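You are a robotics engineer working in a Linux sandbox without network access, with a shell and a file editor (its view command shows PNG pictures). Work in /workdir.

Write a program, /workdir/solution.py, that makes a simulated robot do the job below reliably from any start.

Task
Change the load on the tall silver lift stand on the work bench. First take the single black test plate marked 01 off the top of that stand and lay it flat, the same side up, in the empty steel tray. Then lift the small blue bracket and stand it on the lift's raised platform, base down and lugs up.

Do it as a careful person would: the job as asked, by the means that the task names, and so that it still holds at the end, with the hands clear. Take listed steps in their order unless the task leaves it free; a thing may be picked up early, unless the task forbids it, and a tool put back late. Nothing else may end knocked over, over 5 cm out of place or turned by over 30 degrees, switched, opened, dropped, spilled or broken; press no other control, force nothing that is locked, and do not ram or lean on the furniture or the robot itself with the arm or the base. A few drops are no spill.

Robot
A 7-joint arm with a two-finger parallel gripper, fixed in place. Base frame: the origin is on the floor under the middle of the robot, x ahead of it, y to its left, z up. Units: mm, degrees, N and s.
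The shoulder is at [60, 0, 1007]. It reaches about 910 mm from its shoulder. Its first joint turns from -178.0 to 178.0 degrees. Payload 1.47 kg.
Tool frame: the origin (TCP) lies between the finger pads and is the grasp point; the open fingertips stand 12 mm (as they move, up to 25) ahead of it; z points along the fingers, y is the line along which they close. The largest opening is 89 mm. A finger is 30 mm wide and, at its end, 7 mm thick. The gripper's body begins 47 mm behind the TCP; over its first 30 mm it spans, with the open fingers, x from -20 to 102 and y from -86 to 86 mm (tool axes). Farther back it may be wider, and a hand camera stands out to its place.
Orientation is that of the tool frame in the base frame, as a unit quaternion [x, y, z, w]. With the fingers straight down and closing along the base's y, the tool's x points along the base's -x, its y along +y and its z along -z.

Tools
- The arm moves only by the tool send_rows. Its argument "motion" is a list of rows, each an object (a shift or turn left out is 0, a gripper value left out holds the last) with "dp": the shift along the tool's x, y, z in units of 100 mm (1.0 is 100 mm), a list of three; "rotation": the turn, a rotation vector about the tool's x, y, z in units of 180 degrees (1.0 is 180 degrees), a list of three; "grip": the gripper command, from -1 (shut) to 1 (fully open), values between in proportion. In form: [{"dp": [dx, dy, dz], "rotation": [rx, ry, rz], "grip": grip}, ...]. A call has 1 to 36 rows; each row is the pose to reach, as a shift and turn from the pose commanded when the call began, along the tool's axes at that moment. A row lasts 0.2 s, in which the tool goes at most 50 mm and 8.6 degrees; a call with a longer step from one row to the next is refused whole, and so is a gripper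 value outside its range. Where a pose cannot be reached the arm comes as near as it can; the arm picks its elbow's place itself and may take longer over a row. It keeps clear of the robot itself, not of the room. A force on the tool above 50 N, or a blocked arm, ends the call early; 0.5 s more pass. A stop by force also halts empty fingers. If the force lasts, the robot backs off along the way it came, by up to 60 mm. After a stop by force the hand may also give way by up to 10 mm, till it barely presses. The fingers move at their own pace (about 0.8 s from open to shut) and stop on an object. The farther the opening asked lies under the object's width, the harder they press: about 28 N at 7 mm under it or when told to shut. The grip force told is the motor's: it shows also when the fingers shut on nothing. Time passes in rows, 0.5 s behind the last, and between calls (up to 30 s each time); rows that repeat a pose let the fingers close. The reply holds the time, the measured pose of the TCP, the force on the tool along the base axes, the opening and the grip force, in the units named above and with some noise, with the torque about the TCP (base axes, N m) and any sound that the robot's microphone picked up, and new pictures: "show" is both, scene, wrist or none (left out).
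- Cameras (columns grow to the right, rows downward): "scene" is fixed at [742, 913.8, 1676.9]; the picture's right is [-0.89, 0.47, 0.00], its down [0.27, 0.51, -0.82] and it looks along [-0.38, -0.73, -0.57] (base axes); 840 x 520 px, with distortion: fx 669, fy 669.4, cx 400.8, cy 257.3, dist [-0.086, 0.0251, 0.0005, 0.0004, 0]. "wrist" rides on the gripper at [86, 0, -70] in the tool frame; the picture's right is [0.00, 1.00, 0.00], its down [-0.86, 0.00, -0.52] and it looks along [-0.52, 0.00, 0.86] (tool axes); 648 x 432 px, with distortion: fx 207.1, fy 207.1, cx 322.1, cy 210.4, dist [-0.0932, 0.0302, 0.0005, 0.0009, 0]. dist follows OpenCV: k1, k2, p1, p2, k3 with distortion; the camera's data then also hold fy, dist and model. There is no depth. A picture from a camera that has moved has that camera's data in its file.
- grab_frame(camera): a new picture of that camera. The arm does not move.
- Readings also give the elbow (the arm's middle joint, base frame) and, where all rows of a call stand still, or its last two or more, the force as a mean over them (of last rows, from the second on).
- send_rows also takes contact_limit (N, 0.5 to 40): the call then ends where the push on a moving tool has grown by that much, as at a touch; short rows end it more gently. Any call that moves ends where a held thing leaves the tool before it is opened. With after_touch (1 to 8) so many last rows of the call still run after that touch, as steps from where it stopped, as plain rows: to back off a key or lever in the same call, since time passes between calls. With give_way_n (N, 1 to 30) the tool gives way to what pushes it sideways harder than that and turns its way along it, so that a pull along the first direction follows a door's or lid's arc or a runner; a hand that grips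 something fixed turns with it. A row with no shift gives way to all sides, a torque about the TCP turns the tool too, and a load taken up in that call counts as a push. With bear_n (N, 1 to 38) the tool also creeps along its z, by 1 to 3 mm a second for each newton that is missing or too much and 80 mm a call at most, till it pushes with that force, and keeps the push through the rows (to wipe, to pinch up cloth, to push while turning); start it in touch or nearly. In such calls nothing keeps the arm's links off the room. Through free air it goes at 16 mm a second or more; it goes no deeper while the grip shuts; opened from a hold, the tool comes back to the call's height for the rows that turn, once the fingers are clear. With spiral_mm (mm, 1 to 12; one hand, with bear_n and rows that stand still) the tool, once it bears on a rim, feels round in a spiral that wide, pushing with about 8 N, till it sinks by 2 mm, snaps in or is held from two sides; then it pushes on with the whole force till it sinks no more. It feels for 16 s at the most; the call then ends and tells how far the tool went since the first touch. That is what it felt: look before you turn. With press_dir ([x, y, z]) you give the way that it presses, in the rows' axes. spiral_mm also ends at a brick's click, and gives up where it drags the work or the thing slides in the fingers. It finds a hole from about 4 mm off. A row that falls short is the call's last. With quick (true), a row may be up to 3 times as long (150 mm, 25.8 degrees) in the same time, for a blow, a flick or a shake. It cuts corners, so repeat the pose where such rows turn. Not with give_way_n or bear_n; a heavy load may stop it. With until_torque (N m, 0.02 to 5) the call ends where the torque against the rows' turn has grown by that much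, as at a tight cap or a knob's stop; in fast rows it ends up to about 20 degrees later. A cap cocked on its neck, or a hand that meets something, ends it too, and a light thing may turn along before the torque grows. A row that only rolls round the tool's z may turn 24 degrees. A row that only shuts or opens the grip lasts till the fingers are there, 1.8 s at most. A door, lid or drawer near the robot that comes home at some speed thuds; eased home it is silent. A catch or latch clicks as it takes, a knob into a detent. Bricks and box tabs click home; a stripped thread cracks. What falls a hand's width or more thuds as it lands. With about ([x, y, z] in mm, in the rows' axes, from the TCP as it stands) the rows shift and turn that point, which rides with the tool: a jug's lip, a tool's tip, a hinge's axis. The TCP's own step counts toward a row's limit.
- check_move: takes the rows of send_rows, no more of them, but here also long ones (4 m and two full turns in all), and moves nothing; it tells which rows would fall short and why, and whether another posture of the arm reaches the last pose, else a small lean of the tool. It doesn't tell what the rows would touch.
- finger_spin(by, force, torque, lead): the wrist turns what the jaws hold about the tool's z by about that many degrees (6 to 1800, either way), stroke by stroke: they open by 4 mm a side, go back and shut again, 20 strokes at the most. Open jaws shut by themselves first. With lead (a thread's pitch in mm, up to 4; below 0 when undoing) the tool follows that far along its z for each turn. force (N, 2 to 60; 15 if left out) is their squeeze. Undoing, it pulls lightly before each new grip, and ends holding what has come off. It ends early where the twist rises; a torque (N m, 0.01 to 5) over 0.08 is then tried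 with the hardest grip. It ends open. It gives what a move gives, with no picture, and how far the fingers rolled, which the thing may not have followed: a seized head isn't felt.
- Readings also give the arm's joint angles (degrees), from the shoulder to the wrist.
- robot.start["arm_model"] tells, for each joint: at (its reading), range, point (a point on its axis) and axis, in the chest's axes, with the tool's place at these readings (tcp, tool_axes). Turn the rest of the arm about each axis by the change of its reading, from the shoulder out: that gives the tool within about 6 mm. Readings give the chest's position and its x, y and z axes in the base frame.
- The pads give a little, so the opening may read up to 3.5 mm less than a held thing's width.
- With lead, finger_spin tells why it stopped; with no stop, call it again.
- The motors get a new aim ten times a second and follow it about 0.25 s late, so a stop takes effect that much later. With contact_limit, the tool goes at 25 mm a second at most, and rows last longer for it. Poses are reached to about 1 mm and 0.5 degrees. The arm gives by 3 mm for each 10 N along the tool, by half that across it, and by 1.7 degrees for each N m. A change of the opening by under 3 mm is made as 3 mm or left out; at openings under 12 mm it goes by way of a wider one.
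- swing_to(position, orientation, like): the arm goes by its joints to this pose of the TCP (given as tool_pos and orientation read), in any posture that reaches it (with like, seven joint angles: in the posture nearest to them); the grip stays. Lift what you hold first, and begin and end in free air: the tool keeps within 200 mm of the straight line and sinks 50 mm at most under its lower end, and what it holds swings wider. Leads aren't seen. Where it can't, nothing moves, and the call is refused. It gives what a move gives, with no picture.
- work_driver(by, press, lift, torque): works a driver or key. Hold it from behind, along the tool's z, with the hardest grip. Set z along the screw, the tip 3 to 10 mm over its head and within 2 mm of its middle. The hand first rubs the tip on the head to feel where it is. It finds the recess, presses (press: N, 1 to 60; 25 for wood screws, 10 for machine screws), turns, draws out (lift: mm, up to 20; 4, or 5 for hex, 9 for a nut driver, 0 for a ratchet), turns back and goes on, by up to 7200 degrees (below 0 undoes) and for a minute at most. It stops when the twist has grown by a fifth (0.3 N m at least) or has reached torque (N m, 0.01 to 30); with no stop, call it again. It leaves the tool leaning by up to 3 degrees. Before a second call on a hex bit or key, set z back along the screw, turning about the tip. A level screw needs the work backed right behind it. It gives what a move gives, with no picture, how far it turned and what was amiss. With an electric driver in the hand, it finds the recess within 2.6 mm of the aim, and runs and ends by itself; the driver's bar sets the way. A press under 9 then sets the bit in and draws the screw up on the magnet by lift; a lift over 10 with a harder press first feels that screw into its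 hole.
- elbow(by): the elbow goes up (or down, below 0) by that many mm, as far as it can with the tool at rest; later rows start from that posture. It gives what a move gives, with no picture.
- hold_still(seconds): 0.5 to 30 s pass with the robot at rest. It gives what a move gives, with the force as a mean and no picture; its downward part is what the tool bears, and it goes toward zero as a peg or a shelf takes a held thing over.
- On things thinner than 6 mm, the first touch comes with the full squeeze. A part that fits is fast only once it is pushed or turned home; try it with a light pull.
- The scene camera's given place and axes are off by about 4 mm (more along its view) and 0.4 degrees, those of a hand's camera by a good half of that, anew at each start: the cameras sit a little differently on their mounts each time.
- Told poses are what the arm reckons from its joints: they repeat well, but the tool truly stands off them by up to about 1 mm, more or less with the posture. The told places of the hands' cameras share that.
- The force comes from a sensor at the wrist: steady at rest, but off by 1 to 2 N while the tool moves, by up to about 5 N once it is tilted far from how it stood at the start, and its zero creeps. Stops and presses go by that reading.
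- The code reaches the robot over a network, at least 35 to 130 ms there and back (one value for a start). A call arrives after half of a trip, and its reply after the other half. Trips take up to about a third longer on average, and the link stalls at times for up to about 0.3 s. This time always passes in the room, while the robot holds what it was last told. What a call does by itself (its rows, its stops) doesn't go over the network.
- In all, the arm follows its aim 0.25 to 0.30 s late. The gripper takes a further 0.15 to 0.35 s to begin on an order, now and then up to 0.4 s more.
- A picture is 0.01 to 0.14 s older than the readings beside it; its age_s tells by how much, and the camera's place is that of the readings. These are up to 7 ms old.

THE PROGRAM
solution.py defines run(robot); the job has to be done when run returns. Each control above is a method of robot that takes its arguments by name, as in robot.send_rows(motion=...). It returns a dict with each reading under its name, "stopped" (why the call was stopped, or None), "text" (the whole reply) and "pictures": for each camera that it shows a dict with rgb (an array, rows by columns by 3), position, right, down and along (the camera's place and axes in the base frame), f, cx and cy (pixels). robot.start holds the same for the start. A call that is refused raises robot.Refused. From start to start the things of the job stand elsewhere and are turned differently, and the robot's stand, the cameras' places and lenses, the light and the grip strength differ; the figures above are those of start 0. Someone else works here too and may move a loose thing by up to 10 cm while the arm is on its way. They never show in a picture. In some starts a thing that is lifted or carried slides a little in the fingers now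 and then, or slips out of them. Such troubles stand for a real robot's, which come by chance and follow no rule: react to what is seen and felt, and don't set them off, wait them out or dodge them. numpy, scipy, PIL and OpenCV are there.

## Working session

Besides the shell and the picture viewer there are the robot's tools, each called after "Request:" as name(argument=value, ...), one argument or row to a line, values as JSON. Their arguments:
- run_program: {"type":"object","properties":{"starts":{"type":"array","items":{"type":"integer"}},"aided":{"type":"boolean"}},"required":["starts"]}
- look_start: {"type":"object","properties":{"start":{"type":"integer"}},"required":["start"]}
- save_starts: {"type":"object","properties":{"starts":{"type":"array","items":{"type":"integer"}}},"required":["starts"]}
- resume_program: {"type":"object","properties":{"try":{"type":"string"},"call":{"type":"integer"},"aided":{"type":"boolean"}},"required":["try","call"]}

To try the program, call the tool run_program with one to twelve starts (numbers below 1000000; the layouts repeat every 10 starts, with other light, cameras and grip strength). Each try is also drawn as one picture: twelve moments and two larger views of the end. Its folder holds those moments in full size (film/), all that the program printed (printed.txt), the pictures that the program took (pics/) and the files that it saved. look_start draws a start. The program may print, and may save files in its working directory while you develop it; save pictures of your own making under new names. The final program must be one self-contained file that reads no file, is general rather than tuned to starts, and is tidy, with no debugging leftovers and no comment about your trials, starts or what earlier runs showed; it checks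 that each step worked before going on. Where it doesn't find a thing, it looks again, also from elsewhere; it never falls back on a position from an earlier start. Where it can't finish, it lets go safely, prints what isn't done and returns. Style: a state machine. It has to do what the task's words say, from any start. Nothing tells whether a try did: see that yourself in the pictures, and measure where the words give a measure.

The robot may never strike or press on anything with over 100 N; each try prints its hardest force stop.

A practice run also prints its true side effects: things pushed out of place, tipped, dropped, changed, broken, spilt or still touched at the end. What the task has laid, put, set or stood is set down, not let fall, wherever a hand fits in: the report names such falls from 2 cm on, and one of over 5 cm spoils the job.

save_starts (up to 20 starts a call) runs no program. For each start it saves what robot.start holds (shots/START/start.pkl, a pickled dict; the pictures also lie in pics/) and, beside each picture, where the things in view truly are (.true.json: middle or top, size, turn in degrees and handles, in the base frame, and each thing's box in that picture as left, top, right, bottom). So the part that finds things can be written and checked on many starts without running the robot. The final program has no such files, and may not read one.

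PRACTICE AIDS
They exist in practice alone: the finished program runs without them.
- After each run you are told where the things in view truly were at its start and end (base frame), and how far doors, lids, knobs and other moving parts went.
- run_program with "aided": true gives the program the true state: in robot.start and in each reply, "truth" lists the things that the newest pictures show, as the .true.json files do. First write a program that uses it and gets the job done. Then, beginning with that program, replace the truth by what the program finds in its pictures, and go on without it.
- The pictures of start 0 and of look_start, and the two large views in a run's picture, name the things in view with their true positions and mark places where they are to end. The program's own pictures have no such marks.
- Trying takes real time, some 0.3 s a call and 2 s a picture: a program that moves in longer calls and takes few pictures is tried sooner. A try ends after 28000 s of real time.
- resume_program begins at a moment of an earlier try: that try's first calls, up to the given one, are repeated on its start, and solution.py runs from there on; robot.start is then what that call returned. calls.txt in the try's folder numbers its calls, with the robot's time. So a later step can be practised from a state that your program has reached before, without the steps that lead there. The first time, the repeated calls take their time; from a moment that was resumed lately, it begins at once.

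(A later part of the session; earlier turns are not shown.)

```bash
cd /workdir && cat dev/p4_motion.py
```

```text
# ---------------------------------------------------------------- moving and looking

class Setback(Exception):
    """A step did not work out; the state machine tries it another way."""


class Refusal(Setback):
    """The robot would not take a call; nothing has moved."""


class Blocked(Setback):
    """No grip on the load can be planned."""


class Dropped(Setback):
    """The load is no longer in the fingers."""


class Rig:
    """The robot, with what it holds: planned moves, the gripper and the cameras."""
    TRAVEL_GAP = 12.0
    TOUCH, LIGHT_TOUCH = 2.5, 1.0      # the lift's platform sinks under about 2 N

    def __init__(self, robot):
        self.robot, self.reading = robot, robot.start
        self.arm = Arm(robot.start)
        self.room = Room(self.arm.shoulder)
        self.held = self.grip = None
        self.way_out = []
        self.offsets = []
        camera = View(robot.start['pictures']['wrist'])
        self.camera = shift(*camera.origin)
        self.camera[:3, :3] = camera.axes.T
        self.camera = np.linalg.inv(self.pose) @ self.camera

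    @property
    def pose(self):
        pose = shift(*self.reading['tool_pos'])
        pose[:3, :3] = Rotation.from_quat(self.reading['orientation']).as_matrix()
        return pose

    @property
    def joints(self):
        return np.array(self.reading['joint angles'], float)

    @property
    def opening(self):
        return float(np.clip(self.reading['opening'], 0, FULL_OPENING))

    @property
    def held_pose(self):
        return self.pose @ np.linalg.inv(self.grip.tool)

    def call(self, control, **arguments):
        """Runs a control and tells why it stopped early, if it did."""
        try:
            self.reading = getattr(self.robot, control)(**arguments)
        except self.robot.Refused as refusal:
            raise Refusal(f'{control} was refused: {refusal}') from None
        stopped = self.reading['stopped']
        if self.held and (self.opening < self.grip.width - 6 or 'left the tool' in (stopped or '')):
            raise Dropped(f'{self.held.name} left the fingers')
        return stopped

    def rows(self, poses):
        steps = (difference(self.pose, pose) for pose in poses)
        return [{'dp': (move / 100).tolist(), 'rotation': (spin / 180).tolist()} for move, spin in steps]

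    def glide(self, target, step=40.0):
        """Goes straight to a pose, starting and ending gently, by at most step mm a row."""
        length, angle = distance(self.pose, target)
        count = int(np.pi / 2 * max(length / step, angle / 8)) + 1
        if count > 36:
            self.glide(between(self.pose, target, [0.5])[0], step)
            return self.glide(target, step)
        shares = (1 - np.cos(np.pi * np.arange(1, count + 1) / count)) / 2
        stopped = self.call('send_rows', motion=self.rows(between(self.pose, target, shares)))
        if not close(self.pose, target, 6, 3):
            raise Setback(f'a move fell short: {stopped}')

    def reach(self, target, step):
        """Goes to a pose unless the tool is there, and once more if it ends a little off."""
        for _ in range(2):
            if not close(self.pose, target, 1.0, 0.6):
                self.glide(target, step)

    def feel(self, target, step):
        """Goes slowly toward a pose; True if something is touched on the way, twice at the same place."""
        start, touch = self.pose, None
        limit = self.LIGHT_TOUCH if self.room.at_lift(target) else self.TOUCH
        for _ in range(12):
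            count = int(np.clip(np.ceil(distance(self.pose, target)[0] / step), 1, 36))
            poses = between(self.pose, target, np.arange(1, count + 1) / count)
            if not self.call('send_rows', motion=self.rows(poses), contact_limit=limit):
                return False
            if touch is not None and close(touch, self.pose, 2.0, 2):
                break
            touch, step = self.pose, min(step, 1.5)
            back = (start - target)[:3, 3]
            self.glide(shift(*3 * back / max(np.linalg.norm(back), 1e-6)) @ touch)
        return True

    def set_opening(self, opening):
        if abs(opening - self.opening) > 1:
            self.call('send_rows', motion=[{'grip': 2 * opening / FULL_OPENING - 1}] * 2)

    def in_reach(self, poses):
        return 'every row is in reach' in self.robot.check_move(motion=self.rows(poses))['text']

    def view(self, picture, offset=(0, 0, 0), margin=9):
        """A picture as a view with the hand masked out."""
        view = View(picture, offset)
        view.hide(finger_shape(self.opening) + hand_shape(self.opening)[:3], self.pose, margin)
        return view

    def look(self):
        """A new view from the hand camera. Also measures how a held load now sits in the fingers."""
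        picture = self.robot.grab_frame(camera='wrist')['pictures']['wrist']
        if not self.held and self.opening > 84 and len(self.offsets) < 5:
            offset = mount_offset(picture, self.pose, self.opening)
            if offset is not None:
                self.offsets.append(offset)
        view = self.view(picture, np.median(self.offsets, axis=0), 3) if self.offsets else self.view(picture)
        if self.held:
            self.measure_hold(view.within(self.pose))
            view.hide(self.held.shape, self.held_pose, 5)
        self.room.note(view)
        return view

    def measure_hold(self, view):
        """Fits the held load where it was and, in case that it has slid, farther down between the pads."""
        down = -self.pose[2, :3] * (1, 0, 1)
        fits = [fit_outline(self.held.shape, shift(*slide * down) @ np.linalg.inv(self.grip.tool), [view],
                            self.held.cue, BETWEEN_PADS, 14) for slide in (0, 11, 22)]
        fit = max(fits, key=lambda fit: fit.support + 0.1 * (fit is fits[0]))
        if fit.good(0.55, 0.2):
            self.grip = replace(self.grip, tool=np.linalg.inv(fit.pose))

    def look_from_outside(self):
        return self.view(self.robot.grab_frame(camera='scene')['pictures']['scene'])

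    def hand_gaps(self, tools, opening):
        points, radii = hand_spheres(round(opening, 1))
        return self.room.clearance(apply(tools, points), radii)

    def postures(self, chains):
        """For each chain of poses, the best posture in which the arm can go along it, as cost and first joints."""
        seeds = self.arm.seeds(chains[:, 0])
        poses = np.repeat(chains, seeds.shape[1], 0)
        first, usable = self.arm.solve(poses[:, 0], seeds.reshape(-1, 7), 24)
        costs = abs(first - self.joints).max(1) / 200
        joints = first.copy()
        for index in range(chains.shape[1]):
            if not usable.any():
                break
            solved, reached = self.arm.solve(poses[usable, index], joints[usable], 7)
            centres, radii = self.arm.spheres(solved)
            off_column = np.linalg.norm((centres - self.arm.shoulder)[:, :4, :2], axis=-1) > 135
            reached &= (off_column | (centres[:, :4, 2] > self.arm.shoulder[2] + 160)).all(1)
            reached &= (self.room.clearance(centres, radii) > 10) & (abs(solved - joints[usable]).max(1) < 70)
            costs[usable] += self.arm.strain(solved).sum(1) / 2
            joints[usable] = solved
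            usable[usable] = reached
        costs = np.where(usable, costs, np.inf).reshape(seeds.shape[:2])
        return costs.min(1), first.reshape(seeds.shape)[np.arange(len(chains)), costs.argmin(1)]

    def is_clear(self, postures):
        """Whether the arm, the hand and what it holds keep clear of the room along a path."""
        tools = self.arm.forward(postures)[0]
        gaps = self.hand_gaps(tools, np.round(self.opening))
        gaps = np.minimum(gaps, self.room.clearance(*self.arm.spheres(postures)))
        if self.held:
            points = np.vstack(self.held.shape + [filled(self.held.shape[0], 12)])
            gaps = np.minimum(gaps, self.room.clearance(apply(tools @ np.linalg.inv(self.grip.tool), points), 0))
        return gaps.min() > min(self.TRAVEL_GAP, gaps[0] - 1, gaps[-1] - 1)

    def straight_path(self, poses, then=()):
        """The postures on straight ways from here through poses, or None if they or those then are not clear."""
        path = self.arm.follow([self.pose, *poses], self.joints)
        if path is None or not self.is_clear(path):
            return None
        rest = self.arm.follow([poses[-1], *then], path[-1])
        if rest is None or self.room.clearance(*self.arm.spheres(rest)).min() < 5:
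            return None
        return path if self.in_reach([*poses, *then]) else None

    def leave(self):
        """Backs out of the place where the hand last worked."""
        while self.way_out:
            self.glide(self.way_out.pop(0), 25.0)

    def rise(self):
        """Goes up to where it can travel, if the way there is clear."""
        risen = self.room.gate_over(self.pose)
        if not close(self.pose, risen, 2, 1) and self.straight_path([risen]) is not None:
            self.glide(risen)

    def travel(self, target, gate, joints, then=()):
        """Goes to a target, if need be by way of its gate in the given posture, so that the poses then can follow."""
        self.leave()
        risen = self.room.gate_over(self.pose)
        middle = between(risen, gate, [0.5])[0]
        middle[:3, 3] = *self.arm.shoulder[:2] + polar(380, heading(middle[:3, 3] - self.arm.shoulder)), BENCH_Z + 420
        for route in ([target], [gate, target], [risen, target], [risen, gate, target], [risen, middle, gate, target]):
            path = self.straight_path(route, then)
            if path is not None and (self.held or abs(path[-1] - joints).max() < 70):
                break
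        else:
            self.rise()
            self.swing(joints)
            route = [target]
            if self.straight_path(route, then) is None:
                raise Setback('the arm cannot get there')
        for pose in route:
            if not close(self.pose, pose, 2, 1):
                self.glide(pose)

    def swing(self, joints):
        """Changes posture by the joints, directly or by way of raised postures; a load is kept over the bench."""
        first, last = self.arm.raised(self.joints), self.arm.raised(joints)
        paths = []
        for stops in ([], [last], [first], [first, last]):
            corners = [self.joints, *stops, joints]
            legs = [np.linspace(start, end, 8 * int(abs(end - start).max() / 50 + 1) + 1)[1:]
                    for start, end in zip(corners, corners[1:])]
            paths.append(np.vstack([self.joints, *legs]))
        paths = [path for path in paths if self.is_clear(path)]
        if not paths:
            raise Setback('there is no clear way there')
        path = min(paths, key=lambda path: bool(self.held) and not self.room.over_bench(self.arm.forward(path)[0]))
        for piece in path[1:].reshape(-1, 8, 7):
            self.swing_along(piece)

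    def swing_along(self, postures):
        """Swings to the last of a row of postures; in two halves where the whole is refused."""
        pose = self.arm.forward(postures)[0][-1]
        try:
            self.call('swing_to', position=pose[:3, 3].tolist(), like=postures[-1].tolist(),
                      orientation=Rotation.from_matrix(pose[:3, :3]).as_quat().tolist())
        except Refusal:
            if len(postures) == 1:
                raise
            for half in np.split(postures, 2):
                self.swing_along(half)
        if not close(self.pose, pose, 8, 4) or abs(self.joints - postures[-1]).max() > 40:
            raise Setback('a swing fell short')

    def visit(self, poses, costs):
        """Goes to the cheapest of some poses in free air that it can get to, and tells which, or None."""
        chains = np.array([(self.room.gate_over(pose), pose) for pose in poses])
        strain, joints = self.postures(chains)
        costs = np.where(self.hand_gaps(chains, FULL_OPENING).min(1) > 25, strain + costs, np.inf)
        for index in [index for index in np.argsort(costs)[:4] if np.isfinite(costs[index])]:
            try:
                self.travel(chains[index, 1], chains[index, 0], joints[index])
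                return index
            except Dropped:
                raise
            except Setback:
                continue
        return None


# ---------------------------------------------------------------- planning grips

@dataclass
class Work:
    """A pose of the tool at a load, for picking it up or putting it down."""
    tool: np.ndarray
    grip: Grip
    cost: float
    goal: np.ndarray = None        # the pose in which the load is to be put
    back: float = 0.0              # the hand comes in on a slant, from this far back
    joints: np.ndarray = None      # the posture at its gate
    final: bool = False            # the goal is where the load belongs


def has_room(rig, work):
    """Whether the hand fits at a work, with the fingers open and shut, and on its way there."""
    if (rig.room.clearance(apply(work.tool, np.vstack(finger_shape(work.grip.width))), 0) < 0.2
            or rig.hand_gaps(work.tool, work.grip.opening) < 0.2):
        return False
    gate, hover = rig.room.approach(work.tool, work.back)
    way = np.vstack([between(work.tool, hover, [0.3, 0.6]), between(hover, gate, [0, 0.33, 0.66, 1])])
    return np.all(rig.hand_gaps(way, work.grip.opening) > (0, 0, 2, 2, 2, 2))


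def workable(rig, works, limit):
    """The cheapest of the works for which the hand has room and the arm a posture, with their whole cost."""
    works = [replace(work, cost=work.cost + 2 * rig.room.mishaps_at(work.tool))
             for work in works if work.tool[2, 2] < 0.3 and abs(work.tool[2, 1]) < 0.6]
    works.sort(key=lambda work: work.cost)
    found = []
    for first in range(0, len(works), 60):
        batch = [work for work in works[first:first + 60] if has_room(rig, work)]
        if batch:
            costs, joints = rig.postures(np.array([(*rig.room.approach(work.tool, work.back), work.tool)
                                                   for work in batch]))
            found += [replace(work, cost=work.cost + cost, joints=posture)
                      for work, cost, posture in zip(batch, costs, joints) if np.isfinite(cost)]
        if len(found) >= limit:
            break
    return sorted(found, key=lambda work: work.cost)[:limit]


def touchdown(load, goal, grip):
    """The tool's pose at which the load, or the fingertips that reach past it, come down at a goal."""
    tool = goal @ grip.tool
    return shift(z=max(0.0, lowest(load.shape, goal) - lowest(finger_shape(grip.width), tool)) + 0.5) @ tool


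def destinations(rig, load):
    """Lists of (pose, cost) where the load may be put: where it belongs, then places for a new grip."""
    spots = rig.room.free_spots(np.r_[load.seat(rig.room)[:2, 3], BENCH_Z])
    as_it_lies = resting(load.shape, shift(*-load.pose[:3, 3]) @ load.pose, 0)
    return [load.goals(rig.room)] + [
        [(shift(*spot) @ turn('z', yaw) @ lie, 0.3 * rank + slope(lie) / 60)
         for rank, spot in enumerate(spots) for lie in lies
         for yaw in heading(spot - rig.arm.shoulder) + np.arange(0, 360, 45)]
        for lies in (*load.halfway_lies(), [as_it_lies])]


def placings(load, goals, grip, cost=0.0):
    """The works that put the load, so gripped, at the goals, with the fingers closing along a level line."""
    return [Work(touchdown(load, goal, grip), grip, cost + extra, goal)
            for goal, extra in goals if abs((goal @ grip.tool)[2, 1]) < 0.1]


def plan_pick(rig, load):
    """The best grip on the load with which it can also be put where it belongs, or else a step nearer to that."""
    for thin_things, back in itertools.product((True, False), (0, 100)):
        rig.room.update(load.shape, load.pose, thin_things)
        picks = workable(rig, [Work(load.pose @ grip.tool, grip, grip.cost, back=back) for grip in load.grips], 80)
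        if picks and load.is_placed(rig.room):
            return picks[0]
        for goals in destinations(rig, load):
            places = workable(rig, [work for pick in picks for work in placings(load, goals, pick.grip, pick.cost)], 25)
            pairs = [(place.cost + abs(place.joints - pick.joints).max() / 120, pick)
                     for place in places for pick in picks if pick.grip is place.grip]
            if pairs:
                return min(pairs, key=lambda pair: pair[0])[1]
    raise Blocked(f'there is no way to grip {load.name}')


def plan_place(rig, load, aside):
    """The best work that puts the held load down; with aside, not where it belongs."""
    rig.room.update(load.shape, load.pose)
    for stage, goals in enumerate(destinations(rig, load)):
        places = [] if aside and stage == 0 else workable(rig, placings(load, goals, rig.grip), 25)
        if places:
            return replace(places[0], final=stage == 0)
    raise Setback(f'there is no way to put {load.name} down')
```

```bash
cd /workdir && cat dev/p5_job.py
```

```text
# ---------------------------------------------------------------- the job

class State(Enum):
    SURVEY = auto()        # find the lift, with the plate on it, and the tray
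    SEARCH = auto()        # look over the bench for the load
    INSPECT = auto()       # look at it closely
    PICK = auto()
    CARRY = auto()         # bring it over its place, or over a place for a new grip
    FIND_TRAY = auto()     # the tray is not under the held plate
    LOWER = auto()         # set it down by feel and let go
    CHECK = auto()         # see that it lies where it belongs
    REVIEW = auto()        # see that both loads are still in place
    GIVE_UP = auto()
    DONE = auto()


class Job:
    TRIES = {State.SURVEY: 8, State.SEARCH: 10, State.INSPECT: 120, State.PICK: 50, State.CARRY: 50,
             State.FIND_TRAY: 10, State.REVIEW: 4}
    # Pairs of places high over the bench: azimuth from straight toward the work, and radius.
    LOOKOUTS = [[(-14, 360), (14, 360)], [(-30, 400), (0, 310)], [(28, 400), (-4, 420)], [(-55, 400), (-22, 330)]]

    def __init__(self, robot):
        self.rig = Rig(robot)
        self.room = self.rig.room
        self.plate, self.bracket = Plate(), Bracket()
        self.to_do = [self.plate, self.bracket]
        self.work = None           # the picking or putting that is under way
        self.misses = 0            # setbacks with the load in this grip
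        self.tray_stayed = False   # a second search found the tray in the same place
        self.reviewed = False
        self.tries = dict.fromkeys(State, 0)
        self.trouble = None

        views = [self.rig.view(picture) for picture in robot.start['pictures'].values()]
        for view in views:
            self.room.note(view)
        self.room.face_bench()
        self.room.forget()
        self.bracket.leads = self.bracket.sightings(views, self.room)[:1]

    @property
    def load(self):
        return self.to_do[0]

    def run(self):
        state = State.SURVEY
        while state is not State.DONE:
            self.tries[state] += 1
            if self.tries[state] > self.TRIES.get(state, np.inf):
                state = State.GIVE_UP
            try:
                state = getattr(self, state.name.lower())()
            except Setback as setback:
                self.trouble = setback
                print(f'{state.name}: {setback}')
                state = self.after_setback(state, setback)

    def after_setback(self, state, setback):
        rig, work, self.work = self.rig, self.work, None
        if isinstance(setback, Dropped):
            pose, rig.held = rig.held_pose, None
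            self.load.leads = [self.room.lift[:3, 3]] * self.room.at_lift(pose) + [np.r_[pose[:2, 3], BENCH_Z]]
            return State.INSPECT
        if state not in (State.PICK, State.CARRY, State.LOWER, State.CHECK):
            return state
        if work is not None:
            self.room.mishaps.append(work.tool)
        if rig.held:
            self.misses += 1
            return State.CARRY
        self.load.leads = [self.load.pose[:3, 3]]
        return State.SEARCH if isinstance(setback, Blocked) else State.INSPECT

    # ------------------------------------------------------------ looking

    def overview(self, attempt):
        """Views of the whole bench from high up; other ones at each attempt."""
        rig, room, views = self.rig, self.room, []
        now = heading(rig.pose[:3, 3] - room.shoulder) - room.facing
        tilts = (15, 25, 5) if rig.held else (40, 30, 50)
        for azimuth, radius in sorted(self.LOOKOUTS[attempt % len(self.LOOKOUTS)], key=lambda at: abs(at[0] - now)):
            place = shift(*room.shoulder[:2] + polar(radius, room.facing + azimuth), BENCH_Z + 470)
            if rig.visit([place @ leaning(room.facing + azimuth / 2, tilt) for tilt in tilts], [0, 2, 2]) is not None:
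                if not rig.held:
                    rig.set_opening(FULL_OPENING)
                views.append(rig.look())
        if not views:
            raise Setback('no place to look from can be reached')
        return views

    def close_views(self, spot):
        """Two views of a spot from near by, from different directions."""
        rig, views = self.rig, []
        outward = heading(spot - self.room.shoulder)
        poses, costs = [], []
        for azimuth, tilt, away in itertools.product(range(-90, 91, 30), (0, 15, 35, 50, 65, 80), (210, 300)):
            camera = leaning(outward + azimuth, tilt) @ rig.camera
            camera[:3, 3] = spot - away * camera[:3, 2]
            poses.append(camera @ np.linalg.inv(rig.camera))
            costs.append(abs(azimuth) / 120 + abs(tilt - 31) / 40 + (away - 210) / 60)
        directions = (np.array(poses) @ rig.camera)[:, :3, 2]
        for _ in range(2):
            chosen = rig.visit(poses, costs)
            if chosen is None:
                raise Setback('no place to look from can be reached')
            rig.set_opening(FULL_OPENING)
            views.append(rig.look())
            costs = costs + 10 * (directions @ directions[chosen] > np.cos(np.radians(25)))
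        return views

    def spot_tray(self, views, middle, reach):
        pose = find_rectangle(TRAY_SHAPE, TRAY_SIZE, [BENCH_Z + TRAY_RIM], views, 'yellow', SLIDING, middle, reach)
        if pose is not None:
            self.room.tray = pose
        return pose is not None

    def refit_tray(self, views):
        """Follows the tray in new views; False if it is not to be seen in them."""
        fit = fit_outline(TRAY_SHAPE, self.room.tray, views, 'yellow', SLIDING, 12)
        if not fit.good(0.78, 0.15):
            return self.spot_tray(views, self.room.tray[:3, 3], 260)
        self.room.tray = fit.pose
        return True

    def refit_platform(self, view):
        fit = fit_outline(PLATFORM_SHAPE, self.room.lift, [view], 'colour', LEVEL)
        if not fit.good(0.7, 0.5):
            raise Setback("the lift's platform is not to be seen in its raised place")
        self.room.set_lift(fit.pose)

    def refit_load(self, freedom):
        """Measures the load again in a new view, and tells how far it was off."""
        load = self.load
        fit = fit_outline(load.shape, load.pose, [self.rig.look()], load.cue, freedom, 12)
        if not fit.good(0.65):
            self.work = None
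            raise Setback(f'{load.name} is not where it was')
        error, load.pose = distance(load.pose, fit.pose)[0], fit.pose
        if load is self.plate and not load.handled:
            self.room.set_lift(load.pose @ shift(z=-PLATE_THICK / 2))
        return error

    # ------------------------------------------------------------ states

    def survey(self):
        room, plate = self.room, self.plate
        views = self.overview(self.tries[State.SURVEY] - 1)
        levels = BENCH_Z + PLATFORM_HEIGHT + PLATE_THICK + np.array([-10, 0, 10])
        pose = find_rectangle(plate.shape, plate.size, levels, views, plate.cue, LEVEL,
                              room.shoulder[:2] + polar(620, room.facing), 340)
        if pose is not None:
            plate.pose = pose
            room.set_lift(pose @ shift(z=-PLATE_THICK / 2))
        if not self.spot_tray(views, room.middle, 500):
            self.spot_tray([self.rig.look_from_outside()], room.middle, 500)
        if plate.pose is None or room.tray is None:
            raise Setback('the test plate or the tray is not to be seen')
        self.bracket.leads = self.bracket.sightings(views, room)[:1] or self.bracket.leads
        return State.PICK

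    def search(self):
        load = self.load
        self.room.forget()
        views = self.overview(self.tries[State.SEARCH] - 1)
        self.refit_tray(views)
        for spot in load.sightings(views, self.room) + load.sightings([self.rig.look_from_outside()], self.room):
            if len(load.leads) < 3 and all(np.linalg.norm(spot - other) > 70 for other in load.leads):
                load.leads.append(spot)
        if load.handled:
            load.leads.insert(1, self.room.lift[:3, 3])
        return State.INSPECT

    def inspect(self):
        load = self.load
        if load is self.plate and not load.handled:
            return State.SURVEY
        if not load.leads:
            return State.SEARCH
        spot = load.leads.pop(0)
        views = self.close_views(spot)
        if self.room.tray_margin(spot[None])[0] > -80:
            self.refit_tray(views)
        pose = load.recognise(views, spot, self.room)
        if pose is None:
            raise Setback(f'{load.name} is not there')
        load.pose = pose
        if np.linalg.norm(pose[:2, 3] - spot[:2]) > 45:
            load.leads.insert(0, pose[:3, 3])
            return State.INSPECT
        if not load.is_placed(self.room):
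            return State.PICK
        # What has fallen into its place is set down anew, if the fingers can get at it.
        load.reseatings += not load.set_down
        return self.next_load() if load.set_down or load.reseatings > 4 else State.PICK

    def pick(self):
        rig, room, load = self.rig, self.room, self.load
        work = self.work = plan_pick(rig, load)
        grip = work.grip
        gate, hover = room.approach(work.tool, work.back)
        at_lift = room.at_lift(work.tool)
        rig.travel(gate if at_lift else hover, gate, work.joints, then=[hover, work.tool])
        rig.set_opening(grip.opening)
        if at_lift:
            self.refit_load(SLIDING)
            rig.way_out = [gate]
        for _ in range(3):
            rig.reach(room.approach(load.pose @ grip.tool, work.back)[1], 25.0)
            if self.refit_load(LEVEL if at_lift and load is self.plate else SLIDING) < 4:
                break

        tool = load.pose @ grip.tool
        gate, hover = room.approach(tool, work.back)
        rig.reach(hover, 10.0)
        rig.way_out = [hover, gate] if at_lift else [hover]
        if not rig.feel(between(hover, tool, [0.4])[0], 4.0):
            rig.feel(tool, 2.0)
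        if not close(rig.pose, tool, 2.5, 2):
            raise Setback(f'the fingers met something on their way to {load.name}')

        load.handled, load.set_down, self.reviewed = True, False, False
        rig.set_opening(0)
        if abs(rig.opening - grip.width + 0.5) > 3.5:
            rig.set_opening(grip.opening)
            raise Setback(f'the fingers did not close on {load.name}')
        rig.held, rig.grip = load, replace(grip, tool=np.linalg.inv(load.pose) @ rig.pose)
        self.misses = 0
        if load.is_placed(room):
            self.work = replace(work, tool=rig.pose, goal=load.pose, final=True)
            rig.glide(shift(z=12) @ rig.pose, 4.0)
            return State.LOWER
        rig.glide(hover, 8.0)
        if not at_lift:
            rig.look()
            if distance(grip.tool, rig.grip.tool)[0] > 15:     # it has slid to the fingertips: grip it anew
                self.work = replace(work, tool=touchdown(load, load.pose, rig.grip), goal=load.pose)
                return State.LOWER
        rig.way_out.pop(0)
        rig.leave()
        return State.CARRY

    def carry(self):
        rig, room, load = self.rig, self.room, self.load
        work = self.work = plan_place(rig, load, aside=self.misses > 2)
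        gate, hover = room.approach(work.tool)
        at_lift = room.at_lift(work.tool)
        rig.travel(gate if at_lift else hover, gate, work.joints, then=[hover, work.tool])
        if not at_lift:
            rig.way_out = [hover]
            rig.feel(shift(z=30) @ work.tool, 5.0)

        view, goal = rig.look(), work.goal
        if work.final:
            in_seat = np.linalg.inv(load.seat(room)) @ goal
            if at_lift:
                self.refit_platform(view)
            elif not (self.refit_tray([view]) or self.tray_stayed):
                return State.FIND_TRAY
            goal, self.tray_stayed = load.seat(room) @ in_seat, False
        tool = touchdown(load, goal, rig.grip)
        if not close(tool, work.tool, 15, 12):
            return State.CARRY

        self.work = replace(work, tool=tool, goal=goal)
        gate, hover = room.approach(tool)
        rig.way_out = [gate] if at_lift else [hover]
        rig.reach(hover if at_lift else shift(z=30) @ tool, 20.0)
        rig.way_out = [hover, gate] if at_lift else [hover]
        return State.LOWER

    def find_tray(self):
        before = self.room.tray
        self.rig.leave()
        if not (self.refit_tray([self.rig.look()]) or self.refit_tray([self.rig.look_from_outside()])
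                or self.spot_tray(self.overview(self.tries[State.FIND_TRAY] - 1), before[:3, 3], 450)):
            raise Setback('the tray is not to be seen')
        self.tray_stayed = distance(before, self.room.tray)[0] < 5
        return State.CARRY

    def lower(self):
        rig, load, work = self.rig, self.load, self.work
        if not (rig.feel(shift(z=9) @ work.tool, 3.0) or rig.feel(shift(z=-8) @ work.tool, 1.0)):
            raise Setback(f'nothing bears {load.name} there')
        if work.final and rig.pose[2, 3] - work.tool[2, 3] > 12:
            raise Setback(f'{load.name} met something on its way down')
        load.pose, load.set_down, load.leads = work.goal, work.final, [work.goal[:3, 3]]
        rig.held = self.work = None
        rig.set_opening(rig.grip.opening)
        return State.CHECK if work.final else State.INSPECT

    def check(self):
        rig, load, views = self.rig, self.load, []
        while rig.way_out:
            rig.glide(rig.way_out.pop(0), 15.0 if views else 8.0)
            views.append(rig.look())
        fit = fit_outline(load.shape, load.pose, views, load.cue, LEVEL if len(views) > 1 else SLIDING, 12)
        if not fit.good():
            raise Setback(f'{load.name} does not lie as it was put')
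        load.pose = fit.pose
        if load is self.plate and not (shows_mark(views[0], load.pose) and self.refit_tray(views)):
            raise Setback('the plate is not seen face up in the tray')
        if not load.is_placed(self.room):
            raise Setback(f'{load.name} is not where it belongs')
        return self.next_load()

    def next_load(self):
        self.to_do.pop(0)
        if self.to_do:
            return State.INSPECT
        return State.DONE if self.reviewed else State.REVIEW

    def review(self):
        views = self.overview(self.tries[State.REVIEW] - 1)
        self.refit_tray(views)
        self.reviewed = True
        for load in (self.plate, self.bracket):
            fit = fit_outline(load.shape, load.pose, views, load.cue, SLIDING, 3)
            if not (fit.good() and close(fit.pose, load.pose, 10, 15) and load.is_placed(self.room)):
                self.to_do.append(load)
                load.leads = [load.pose[:3, 3]]
        return State.INSPECT if self.to_do else State.DONE

    def give_up(self):
        """Puts down what is held, on the bare bench if it can, and backs away."""
        rig = self.rig
        try:
            rig.leave()
            if rig.held:
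                self.put_aside()
            rig.rise()
        except Setback as setback:
            print(f'GIVE_UP: {setback}')
        for load in self.to_do:
            print(f'Not done: {load.task}. Last trouble: {self.trouble}')
        return State.DONE

    def put_aside(self):
        rig = self.rig
        for spot in self.room.free_spots(rig.pose[:3, 3]):
            over = shift(*spot + (0, 0, 110) - rig.pose[:3, 3]) @ rig.pose
            if rig.straight_path([over]) is not None:
                rig.glide(over)
                break
        if not self.room.over_bench(rig.held_pose):
            raise Setback(f'there is no safe place to let go of {rig.held.name}')
        for _ in range(10):
            if rig.feel(shift(z=-60) @ rig.pose, 2.0):
                rig.held = None
                return rig.set_opening(rig.grip.opening)
        raise Setback(f'nothing bears {rig.held.name}')


def run(robot):
    Job(robot).run()
```

```bash
cd /workdir && cat dev/ed.py dev/t_case.py dev/dbg.py dev/x_drop.py dev/sum.sh; ls runs/018_start49 | head -40; cat runs/018_start49/printed.txt | head -60
```

```text
def edit(p, pairs):
    p='/workdir/dev/'+p; s=open(p).read()
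    for a,b in pairs:
        assert s.count(a)==1,(p,s.count(a),a)
        s=s.replace(a,b)
    open(p,'w').write(s)
import sys; sys.path.insert(0,'/workdir/dev')
from util import *; import vis as V
run, last, name = sys.argv[1], int(sys.argv[2]), sys.argv[3]
L = int(run.split('start')[1]) % 10
st = pickle.load(open(f'/workdir/shots/{L}/start.pkl','rb'))
class R: start = st
job = V.Job(R); rig, room = job.rig, job.room
for n in range(1, last+1):
    d, v = load_view(f'/workdir/runs/{run}/v_{n:03d}.pkl', V)
    if 'search' in d['state'] and not prev: room.forget()
    prev = 'search' in d['state']; room.note(v)
room.set_lift(d['lift']); room.tray = d['tray']; load = getattr(job, name); load.pose = d[name] if len(sys.argv) < 5 else true_pose(d, V, name)
print(load.pose[:3,3], np.linalg.inv(room.lift) @ load.pose[:,3])
for thin in (True, False):
    room.update(load.shape, load.pose, thin)
    works = [V.Work(load.pose @ g.tool, g, g.cost) for g in load.grips]
    works = [w for w in works if w.tool[2,2] < .3 and abs(w.tool[2,1]) < .6]
    a = [w for w in works if V.has_room(rig, w)]
    print(len(works), 'room', len(a), 'workable', len(V.workable(rig, a, 80)))
h = room.heights.copy(); room.heights[:] = 0
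a = [w for w in works if V.has_room(rig, w)]; print('flat: room', len(a), 'workable', len(V.workable(rig, a, 80)))
im = cv2.applyColorMap(np.uint8(h*2), cv2.COLORMAP_JET); im[room.footprint(load.shape, load.pose, 0)] = 255; im[~room.seen] //= 2
c = room.cells(load.pose[:3,3]); im = im[c[1]-70:c[1]+70, c[0]-70:c[0]+70][::-1]
cv2.imwrite('/tmp/a.png', cv2.resize(im, None, fx=4, fy=4, interpolation=0))
room.heights[:] = h
for w in works:
    z = w.tool[:3,2]; az = V.heading(w.tool[:3,0]+z); tilt = np.degrees(np.arctan2(w.tool[2,0], -z[2]))
    if not (30 < tilt and abs(az-50) < 100) or w.grip.cost > 9: continue
    gate, hover = room.approach(w.tool)
    g = [rig.hand_gaps(p, w.grip.opening) for p in (w.tool, *V.between(hover, gate, [0, .33, .66, 1]))]
    if g[0] < 0.2: continue
    ok = [np.isfinite(rig.postures(p[None,None])[0][0]) for p in (w.tool, hover, gate)]
    print(f'az {az:.0f} tilt {tilt:.0f} w {w.grip.width} cost {w.cost:.1f}', np.round(g), ok)


# ================================================================ DEV ONLY
import time as _time, traceback as _tb
np.set_printoptions(precision=1, suppress=True, linewidth=170)
TRUTH = {}; LAST = {'n': 0, 'state': []}
import pickle as _pk
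def _platen():
    return (TRUTH.get('lift platen') or {}).get('now')
_look = Rig.look
def _new_look(rig):
    g0 = rig.grip; v = _look(rig); LAST['n'] += 1; job = LAST['job']
    print(f"    view {LAST['n']:03d}", '' if not rig.held else f"held {_desc(rig.held_pose)} change {np.round(difference(g0.tool, rig.grip.tool), 1).tolist()}" + _tr('black test plate' if rig.held is job.plate else 'small blue bracket'))
    _pk.dump(dict(pic=LAST['pic'], tool=rig.pose, opening=rig.opening, held=rig.held and rig.held.name, held_pose=rig.held and rig.held_pose, grip0=g0 and g0.tool,
                  offsets=list(rig.offsets), truth=dict(TRUTH), state=list(LAST['state']), lift=rig.room.lift, tray=rig.room.tray,
                  plate=job.plate.pose, bracket=job.bracket.pose), open(f"v_{LAST['n']:03d}.pkl", 'wb'))
    return v
Rig.look = _new_look
class _Spy:
    def __init__(s, robot):
        s.r = robot; s.start = robot.start; s.Refused = robot.Refused; s.note(robot.start)
    def note(s, rep):
        for t in rep.get('truth') or []: TRUTH[t['name']] = t
        return rep
    def __getattr__(s, name):
        def f(**k):
            try: rep = s.note(getattr(s.r, name)(**k))
            except s.Refused as e: print('    REFUSED', name, e); raise
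            if name == 'check_move':
                if 'every row' not in rep['text']: print('    check:', rep['text'][:150])
            elif name == 'grab_frame': LAST['pic'] = rep['pictures'][k['camera']]; LAST['camera'] = k['camera']
            else: print(f"    {name[:5]} n={len(k.get('motion', []))} t={rep['time_s']} p={rep['tool_pos']} F={rep['wrist_force']} w={rep['opening']} J={np.round(rep['joint angles']).astype(int).tolist()} L={_platen()} {(rep['stopped'] or '')[:50]}")
            return rep
        return f
def _desc(T): return f"{T[:3,3]} yaw {heading(T[:3,0]):.1f} slope {slope(T):.1f}"
def _tr(n):
    t = TRUTH.get(n); return '' if not t else f" TRUE {t.get('centre', t.get('top'))} {t.get('yaw')} tilt {t.get('tilt')} {t.get('foot_top_z')}"
def _wrap(name):
    old = getattr(Job, name)
    def new(self, *a):
        t0 = _time.process_time(); name.startswith('refit') or print(f'>> {name}'); LAST['state'].append(name)
        try: return old(self, *a)
        finally:
            LAST['state'].pop()
            l = self.to_do[0] if self.to_do else self.bracket
            if name in ('check', 'inspect') and l is self.bracket and l.pose is None: l = self.plate
            if l.pose is not None and name not in ('refit_tray', 'refit_platform'): print(f'<< {name} cpu {_time.process_time()-t0:.1f} {l.name} {_desc(l.pose)}' + _tr('black test plate' if l is self.plate else 'small blue bracket'))
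            if name in ('survey', 'refit_platform', 'refit_tray', 'find_tray') and self.room.tray is not None and self.room.lift is not None: print('   tray', _desc(self.room.tray), _tr('parts tray'), 'lift', _desc(self.room.lift))
    setattr(Job, name, new)
for _n in 'survey search inspect pick carry lower check review give_up find_tray refit_load refit_platform refit_tray'.split(): _wrap(_n)
_pp = plan_pick
def plan_pick(rig, load):
    w = _pp(rig, load); z = w.tool[:3, 2]
    print(f'   PLAN pick az {heading(w.tool[:3,0]+z):.0f} tilt {np.degrees(np.arctan2(w.tool[2,0], -z[2])):.0f} width {w.grip.width} at {w.grip.tool[:3,3]} cost {w.cost:.2f} J {w.joints.round()}'); return w
_pl = plan_place
def plan_place(rig, load, aside):
    w = _pl(rig, load, aside); f = w.final; z = w.tool[:3, 2]
    print(f'   PLAN place final {f} {w.tool[:3,3]} az {heading(w.tool[:3,0]+z):.0f} tilt {np.degrees(np.arctan2(w.tool[2,0], -z[2])):.0f} cost {w.cost:.2f} J {w.joints.round()}'); return w
_fo = fit_outline
def fit_outline(shape, pose, views, cue, freedom, reach=8.0):
    import sys
    f = _fo(shape, pose, views, cue, freedom, reach); who = sys._getframe(1).f_code.co_name
    if who not in ('mount_offset', '<listcomp>', 'match_bracket', 'find_rectangle'): print(f'      fit {who} {cue} support {f.support:.2f} seen {f.seen:.2f} moved {np.round(distance(pose, f.pose), 1)}')
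    return f
_mb = match_bracket
def match_bracket(views, spot, z):
    r = _mb(views, spot, z); print(f'      match_bracket {r[0]:.2f} {_desc(r[1])}'); return r
def run(robot):
    job = LAST['job'] = Job(_Spy(robot))
    try: job.run()
    finally: print('\n' * 60, 'END', {k.name: v for k, v in job.tries.items() if v}, 'todo', [l.name for l in job.to_do], ' ' * 3000)


# forced drops, to practise the recovery
_glide = Rig.glide; DROP = {}
def _drop_glide(rig, target, step=40.0):
    if 'rng' not in DROP:
        DROP['rng'] = rng = np.random.default_rng(int(rig.robot.start['pictures']['wrist']['rgb'].astype(int).sum()))
        DROP['the test plate'] = int(rng.random() < 0.4); DROP['the blue bracket'] = int(rng.random() < 0.5)
    length, angle = distance(rig.pose, target)
    if rig.held and length > 80 and DROP[rig.held.name] >= 0:
        DROP[rig.held.name] -= 1
        if DROP[rig.held.name] < 0:
            count = min(36, int(np.pi / 2 * max(length / step, angle / 8)) + 1)
            shares = (1 - np.cos(np.pi * np.arange(1, count + 1) / count)) / 2
            rows = rig.rows(between(rig.pose, target, shares)); k = int(DROP['rng'].integers(0, max(1, count - 2)))
            rows = rows[:k + 3]; rows[k]['grip'] = 2 * min(88.9, rig.grip.width + 9) / FULL_OPENING - 1
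            rig.reading = rig.robot.send_rows(motion=rows)
            rig.reading = rig.robot.send_rows(motion=[{'grip': -1}] * 2)
            print('FORCED DROP', rig.held.name, 'row', k, 'of', count, 'at', rig.pose[:3, 3])
            raise Dropped(f'{rig.held.name} left the fingers')
    return _glide(rig, target, step)
Rig.glide = _drop_glide
#!/bin/bash
for d in /workdir/runs/$1*; do echo "=== $d"; grep -E "^[A-Z_]+: |^ END|REFUSED|FORCED|^<< inspect|Not done|Traceback|Error" $d/printed.txt | sed 's/<< inspect cpu [0-9.]* /   /; s/  *$//' | cut -c1-${2:-150}; done
calls.txt
film
film.png
pics
printed.txt
solution.py
v_001.pkl
v_002.pkl
v_003.pkl
v_004.pkl
v_005.pkl
v_006.pkl
v_007.pkl
v_008.pkl
v_009.pkl
v_010.pkl
v_011.pkl
v_012.pkl
v_013.pkl
v_014.pkl
v_015.pkl
v_016.pkl
v_017.pkl
v_018.pkl
v_019.pkl
>> survey
    send_ n=29 t=7.4 p=[321.9, 247.5, 1369.3] F=[0.0, -0.1, 0.1] w=88.8 J=[7, -38, 17, 95, 18, 81, -8] L=100.0 
    view 001 
    send_ n=7 t=9.7 p=[407.8, 93.6, 1370.5] F=[-0.2, 0.0, 0.1] w=88.8 J=[2, -34, 3, 95, 13, 80, -14] L=100.0 
    view 002 
<< survey cpu 4.1 the test plate [ 560.5  406.5 1217.8] yaw 47.9 slope 0.0 TRUE [561.0, 408.0, 1216.0] -43.0 tilt 0 [1213.0, 1218.0]
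   tray [311.6 361.7 900. ] yaw 55.1 slope 0.0  TRUE [312.0, 359.0, 903.0] -125.0 tilt None None lift [ 560.5  406.5 1215.3] yaw 47.9 slope 0.0
FORCED tray error [ 66.7 -28.9   0.    0.    0.   11.9]
>> pick
   PLAN pick az 48 tilt 35 width 80.0 at [-2.   0.   6.7] cost 1.30 J [ 24. -12.   8.  95.  12.  64. -18.]
    send_ n=10 t=22.9 p=[476.0, 313.2, 1265.9] F=[-0.2, -0.2, 0.3] w=88.8 J=[12, -13, 18, 94, 15, 64, -20] L=100.0 
    send_ n=2 t=23.9 p=[476.0, 313.2, 1265.9] F=[0.1, 0.0, 0.3] w=86.0 J=[12, -13, 18, 94, 15, 64, -20] L=100.0 
    view 003 
      fit refit_load colour support 0.82 seen 1.00 moved [0.2 2.3]
<< refit_load cpu 0.1 the test plate [ 560.6  406.7 1217.8] yaw 45.6 slope 0.0 TRUE [561.0, 408.0, 1216.0] -43.0 tilt 0 [1213.0, 1218.0]
    send_ n=8 t=26.3 p=[558.9, 405.1, 1256.0] F=[-0.1, 0.0, -0.1] w=86.0 J=[18, 14, 24, 68, -2, 65, -5] L=100.0 
    view 004 
      fit refit_load colour support 0.99 seen 1.00 moved [2.8 1.4]
<< refit_load cpu 0.1 the test plate [ 560.7  407.4 1215.2] yaw 47.0 slope 0.0 TRUE [561.0, 408.0, 1216.0] -43.0 tilt 0 [1213.0, 1218.0]
    send_ n=1 t=27.2 p=[559.7, 405.9, 1255.0] F=[0.0, -0.1, 0.1] w=86.0 J=[18, 14, 25, 68, -2, 65, -6] L=100.0 
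    send_ n=1 t=28.0 p=[559.7, 405.3, 1253.5] F=[0.1, -0.1, 0.0] w=86.0 J=[18, 13, 25, 69, -2, 64, -7] L=100.0 
    send_ n=4 t=29.4 p=[558.3, 406.1, 1241.0] F=[0.0, 0.0, 0.2] w=86.0 J=[17, 12, 25, 72, -1, 62, -7] L=100.0 
    send_ n=10 t=31.9 p=[559.5, 406.1, 1221.3] F=[-0.1, 0.0, 0.3] w=86.0 J=[17, 11, 24, 77, 0, 58, -7] L=100.0 
    send_ n=2 t=34.2 p=[559.4, 406.2, 1221.8] F=[0.0, -0.1, 0.2] w=80.0 J=[17, 11, 24, 77, 0, 59, -7] L=99.9 
    send_ n=7 t=36.2 p=[559.7, 406.2, 1253.5] F=[0.0, 0.2, 0.0] w=80.0 J=[18, 14, 25, 68, -2, 65, -7] L=99.9 
    send_ n=8 t=36.8 p=[558.9, 405.4, 1254.4] F=[-0.1, 0.1, -0.2] w=50.4 J=[18, 14, 25, 68, -2, 65, -7] L=99.8 stopped in row 1: the held thing left the tool; th
<< pick cpu 7.1 the test plate [ 560.7  407.4 1215.2] yaw 47.0 slope 0.0 TRUE [564.0, 410.0, 1216.0] -42.0 tilt 0 [1213.0, 1218.0]
PICK: the test plate left the fingers
>> inspect
    send_ n=3 t=38.5 p=[526.1, 379.8, 1316.7] F=[0.1, 0.0, 0.4] w=0.0 J=[20, 10, 24, 61, -6, 74, 3] L=99.8 
    send_ n=2 t=40.4 p=[525.5, 380.3, 1316.6] F=[0.0, -0.1, 0.1] w=88.4 J=[20, 10, 24, 61, -6, 75, 3] L=99.8 
    view 005 
    send_ n=6 t=42.9 p=[490.1, 350.5, 1279.5] F=[-0.1, -0.1, 0.0] w=88.4 J=[21, -21, 17, 120, 18, 16, -13] L=99.8 
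    view 006 
      fit refit_tray yellow support 0.21 seen 1.00 moved [16.5 11.5]
   tray [311.3 360.9 900. ] yaw 55.2 slope 0.0  TRUE [312.0, 359.0, 903.0] -125.0 tilt None None lift [ 560.7  407.4 1212.7] yaw 47.0 slope 0.0
<< inspect cpu 2.2 the test plate [ 563.4  410.5 1216.9] yaw 48.0 slope 4.9 TRUE [564.0, 410.0, 1216.0] -42.0 tilt 0 [1213.0, 1218.0]
>> pick
   PLAN pick az 49 tilt 34 width 80.0 at [-2.   0.   6.7] cost 1.46 J [ 31. -10.   0.  92.  14.  66. -17.]
    send_ n=7 t=51.9 p=[479.4, 314.9, 1266.2] F=[0.1, 0.2, 0.1] w=88.4 J=[21, -10, 9, 92, 17, 67, -18] L=99.8 
    send_ n=2 t=52.8 p=[479.5, 316.6, 1266.2] F=[0.1, -0.1, 0.2] w=85.6 J=[21, -10, 9, 91, 16, 67, -18] L=99.8 
    view 007 
      fit refit_load colour support 0.73 seen 1.00 moved [1.3 3.2]
<< refit_load cpu 0.1 the test plate [ 562.6  409.5 1216.9] yaw 51.2 slope 4.9 TRUE [564.0, 410.0, 1216.0] -42.0 tilt 0 [1213.0, 1218.0]
    send_ n=8 t=55.1 p=[564.1, 405.7, 1255.4] F=[0.0, 0.0, 0.3] w=85.6 J=[26, 16, 12, 62, 9, 70, -14] L=99.8 
    view 008 
      fit refit_load colour support 0.88 seen 1.00 moved [1.8 3.4]
<< refit_load cpu 0.1 the test plate [ 564.1  409.4 1215.9] yaw 47.9 slope 4.9 TRUE [564.0, 410.0, 1216.0] -42.0 tilt 0 [1213.0, 1218.0]
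    send_ n=1 t=56.0 p=[565.7, 405.2, 1254.0] F=[0.0, 0.1, -0.4] w=85.6 J=[26, 16, 12, 64, 8, 68, -11] L=99.8 
    send_ n=4 t=57.4 p=[564.0, 406.5, 1242.2] F=[0.0, 0.2, 0.2] w=85.6 J=[26, 14, 12, 68, 8, 65, -11] L=99.8 
    send_ n=10 t=60.0 p=[563.1, 407.9, 1222.1] F=[0.0, -0.1, 0.2] w=85.6 J=[26, 13, 12, 73, 9, 61, -11] L=99.8 
    send_ n=2 t=62.0 p=[562.7, 407.9, 1222.1] F=[0.1, 0.3, 2.1] w=80.0 J=[26, 12, 12, 74, 9, 61, -11] L=99.3 
    send_ n=7 t=64.0 p=[565.9, 406.6, 1254.0] F=[0.1, 0.0, -0.5] w=80.0 J=[26, 16, 12, 64, 7, 68, -10] L=99.3 
    send_ n=8 t=66.2 p=[479.8, 313.4, 1263.9] F=[0.1, 0.0, -0.5] w=80.0 J=[21, -10, 9, 92, 17, 66, -18] L=99.3 
<< pick cpu 5.9 the test plate [ 564.1  409.4 1215.9] yaw 47.9 slope 4.9 TRUE [481.0, 315.0, 1254.0] -42.0 tilt 4 [1247.0, 1261.0]
>> carry
   PLAN place final True [309.7 359.4 924.7] az 55 tilt 35 cost 0.43 J [ 55. -33.   0. 140.  -0.  39.   0.]
    send_ n=13 t=69.8 p=[308.1, 359.4, 991.9] F=[0.1, -0.1, -0.4] w=80.0 J=[34, -29, 23, 153, 28, 21, -20] L=99.3 
    send_ n=8 t=71.9 p=[309.9, 359.0, 954.1] F=[0.2, -0.1, -0.4] w=80.0 J=[36, -24, 24, 156, 30, 13, -22] L=99.3 
      fit measure_hold colour support 0.99 seen 0.76 moved [8.  3.2]
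```

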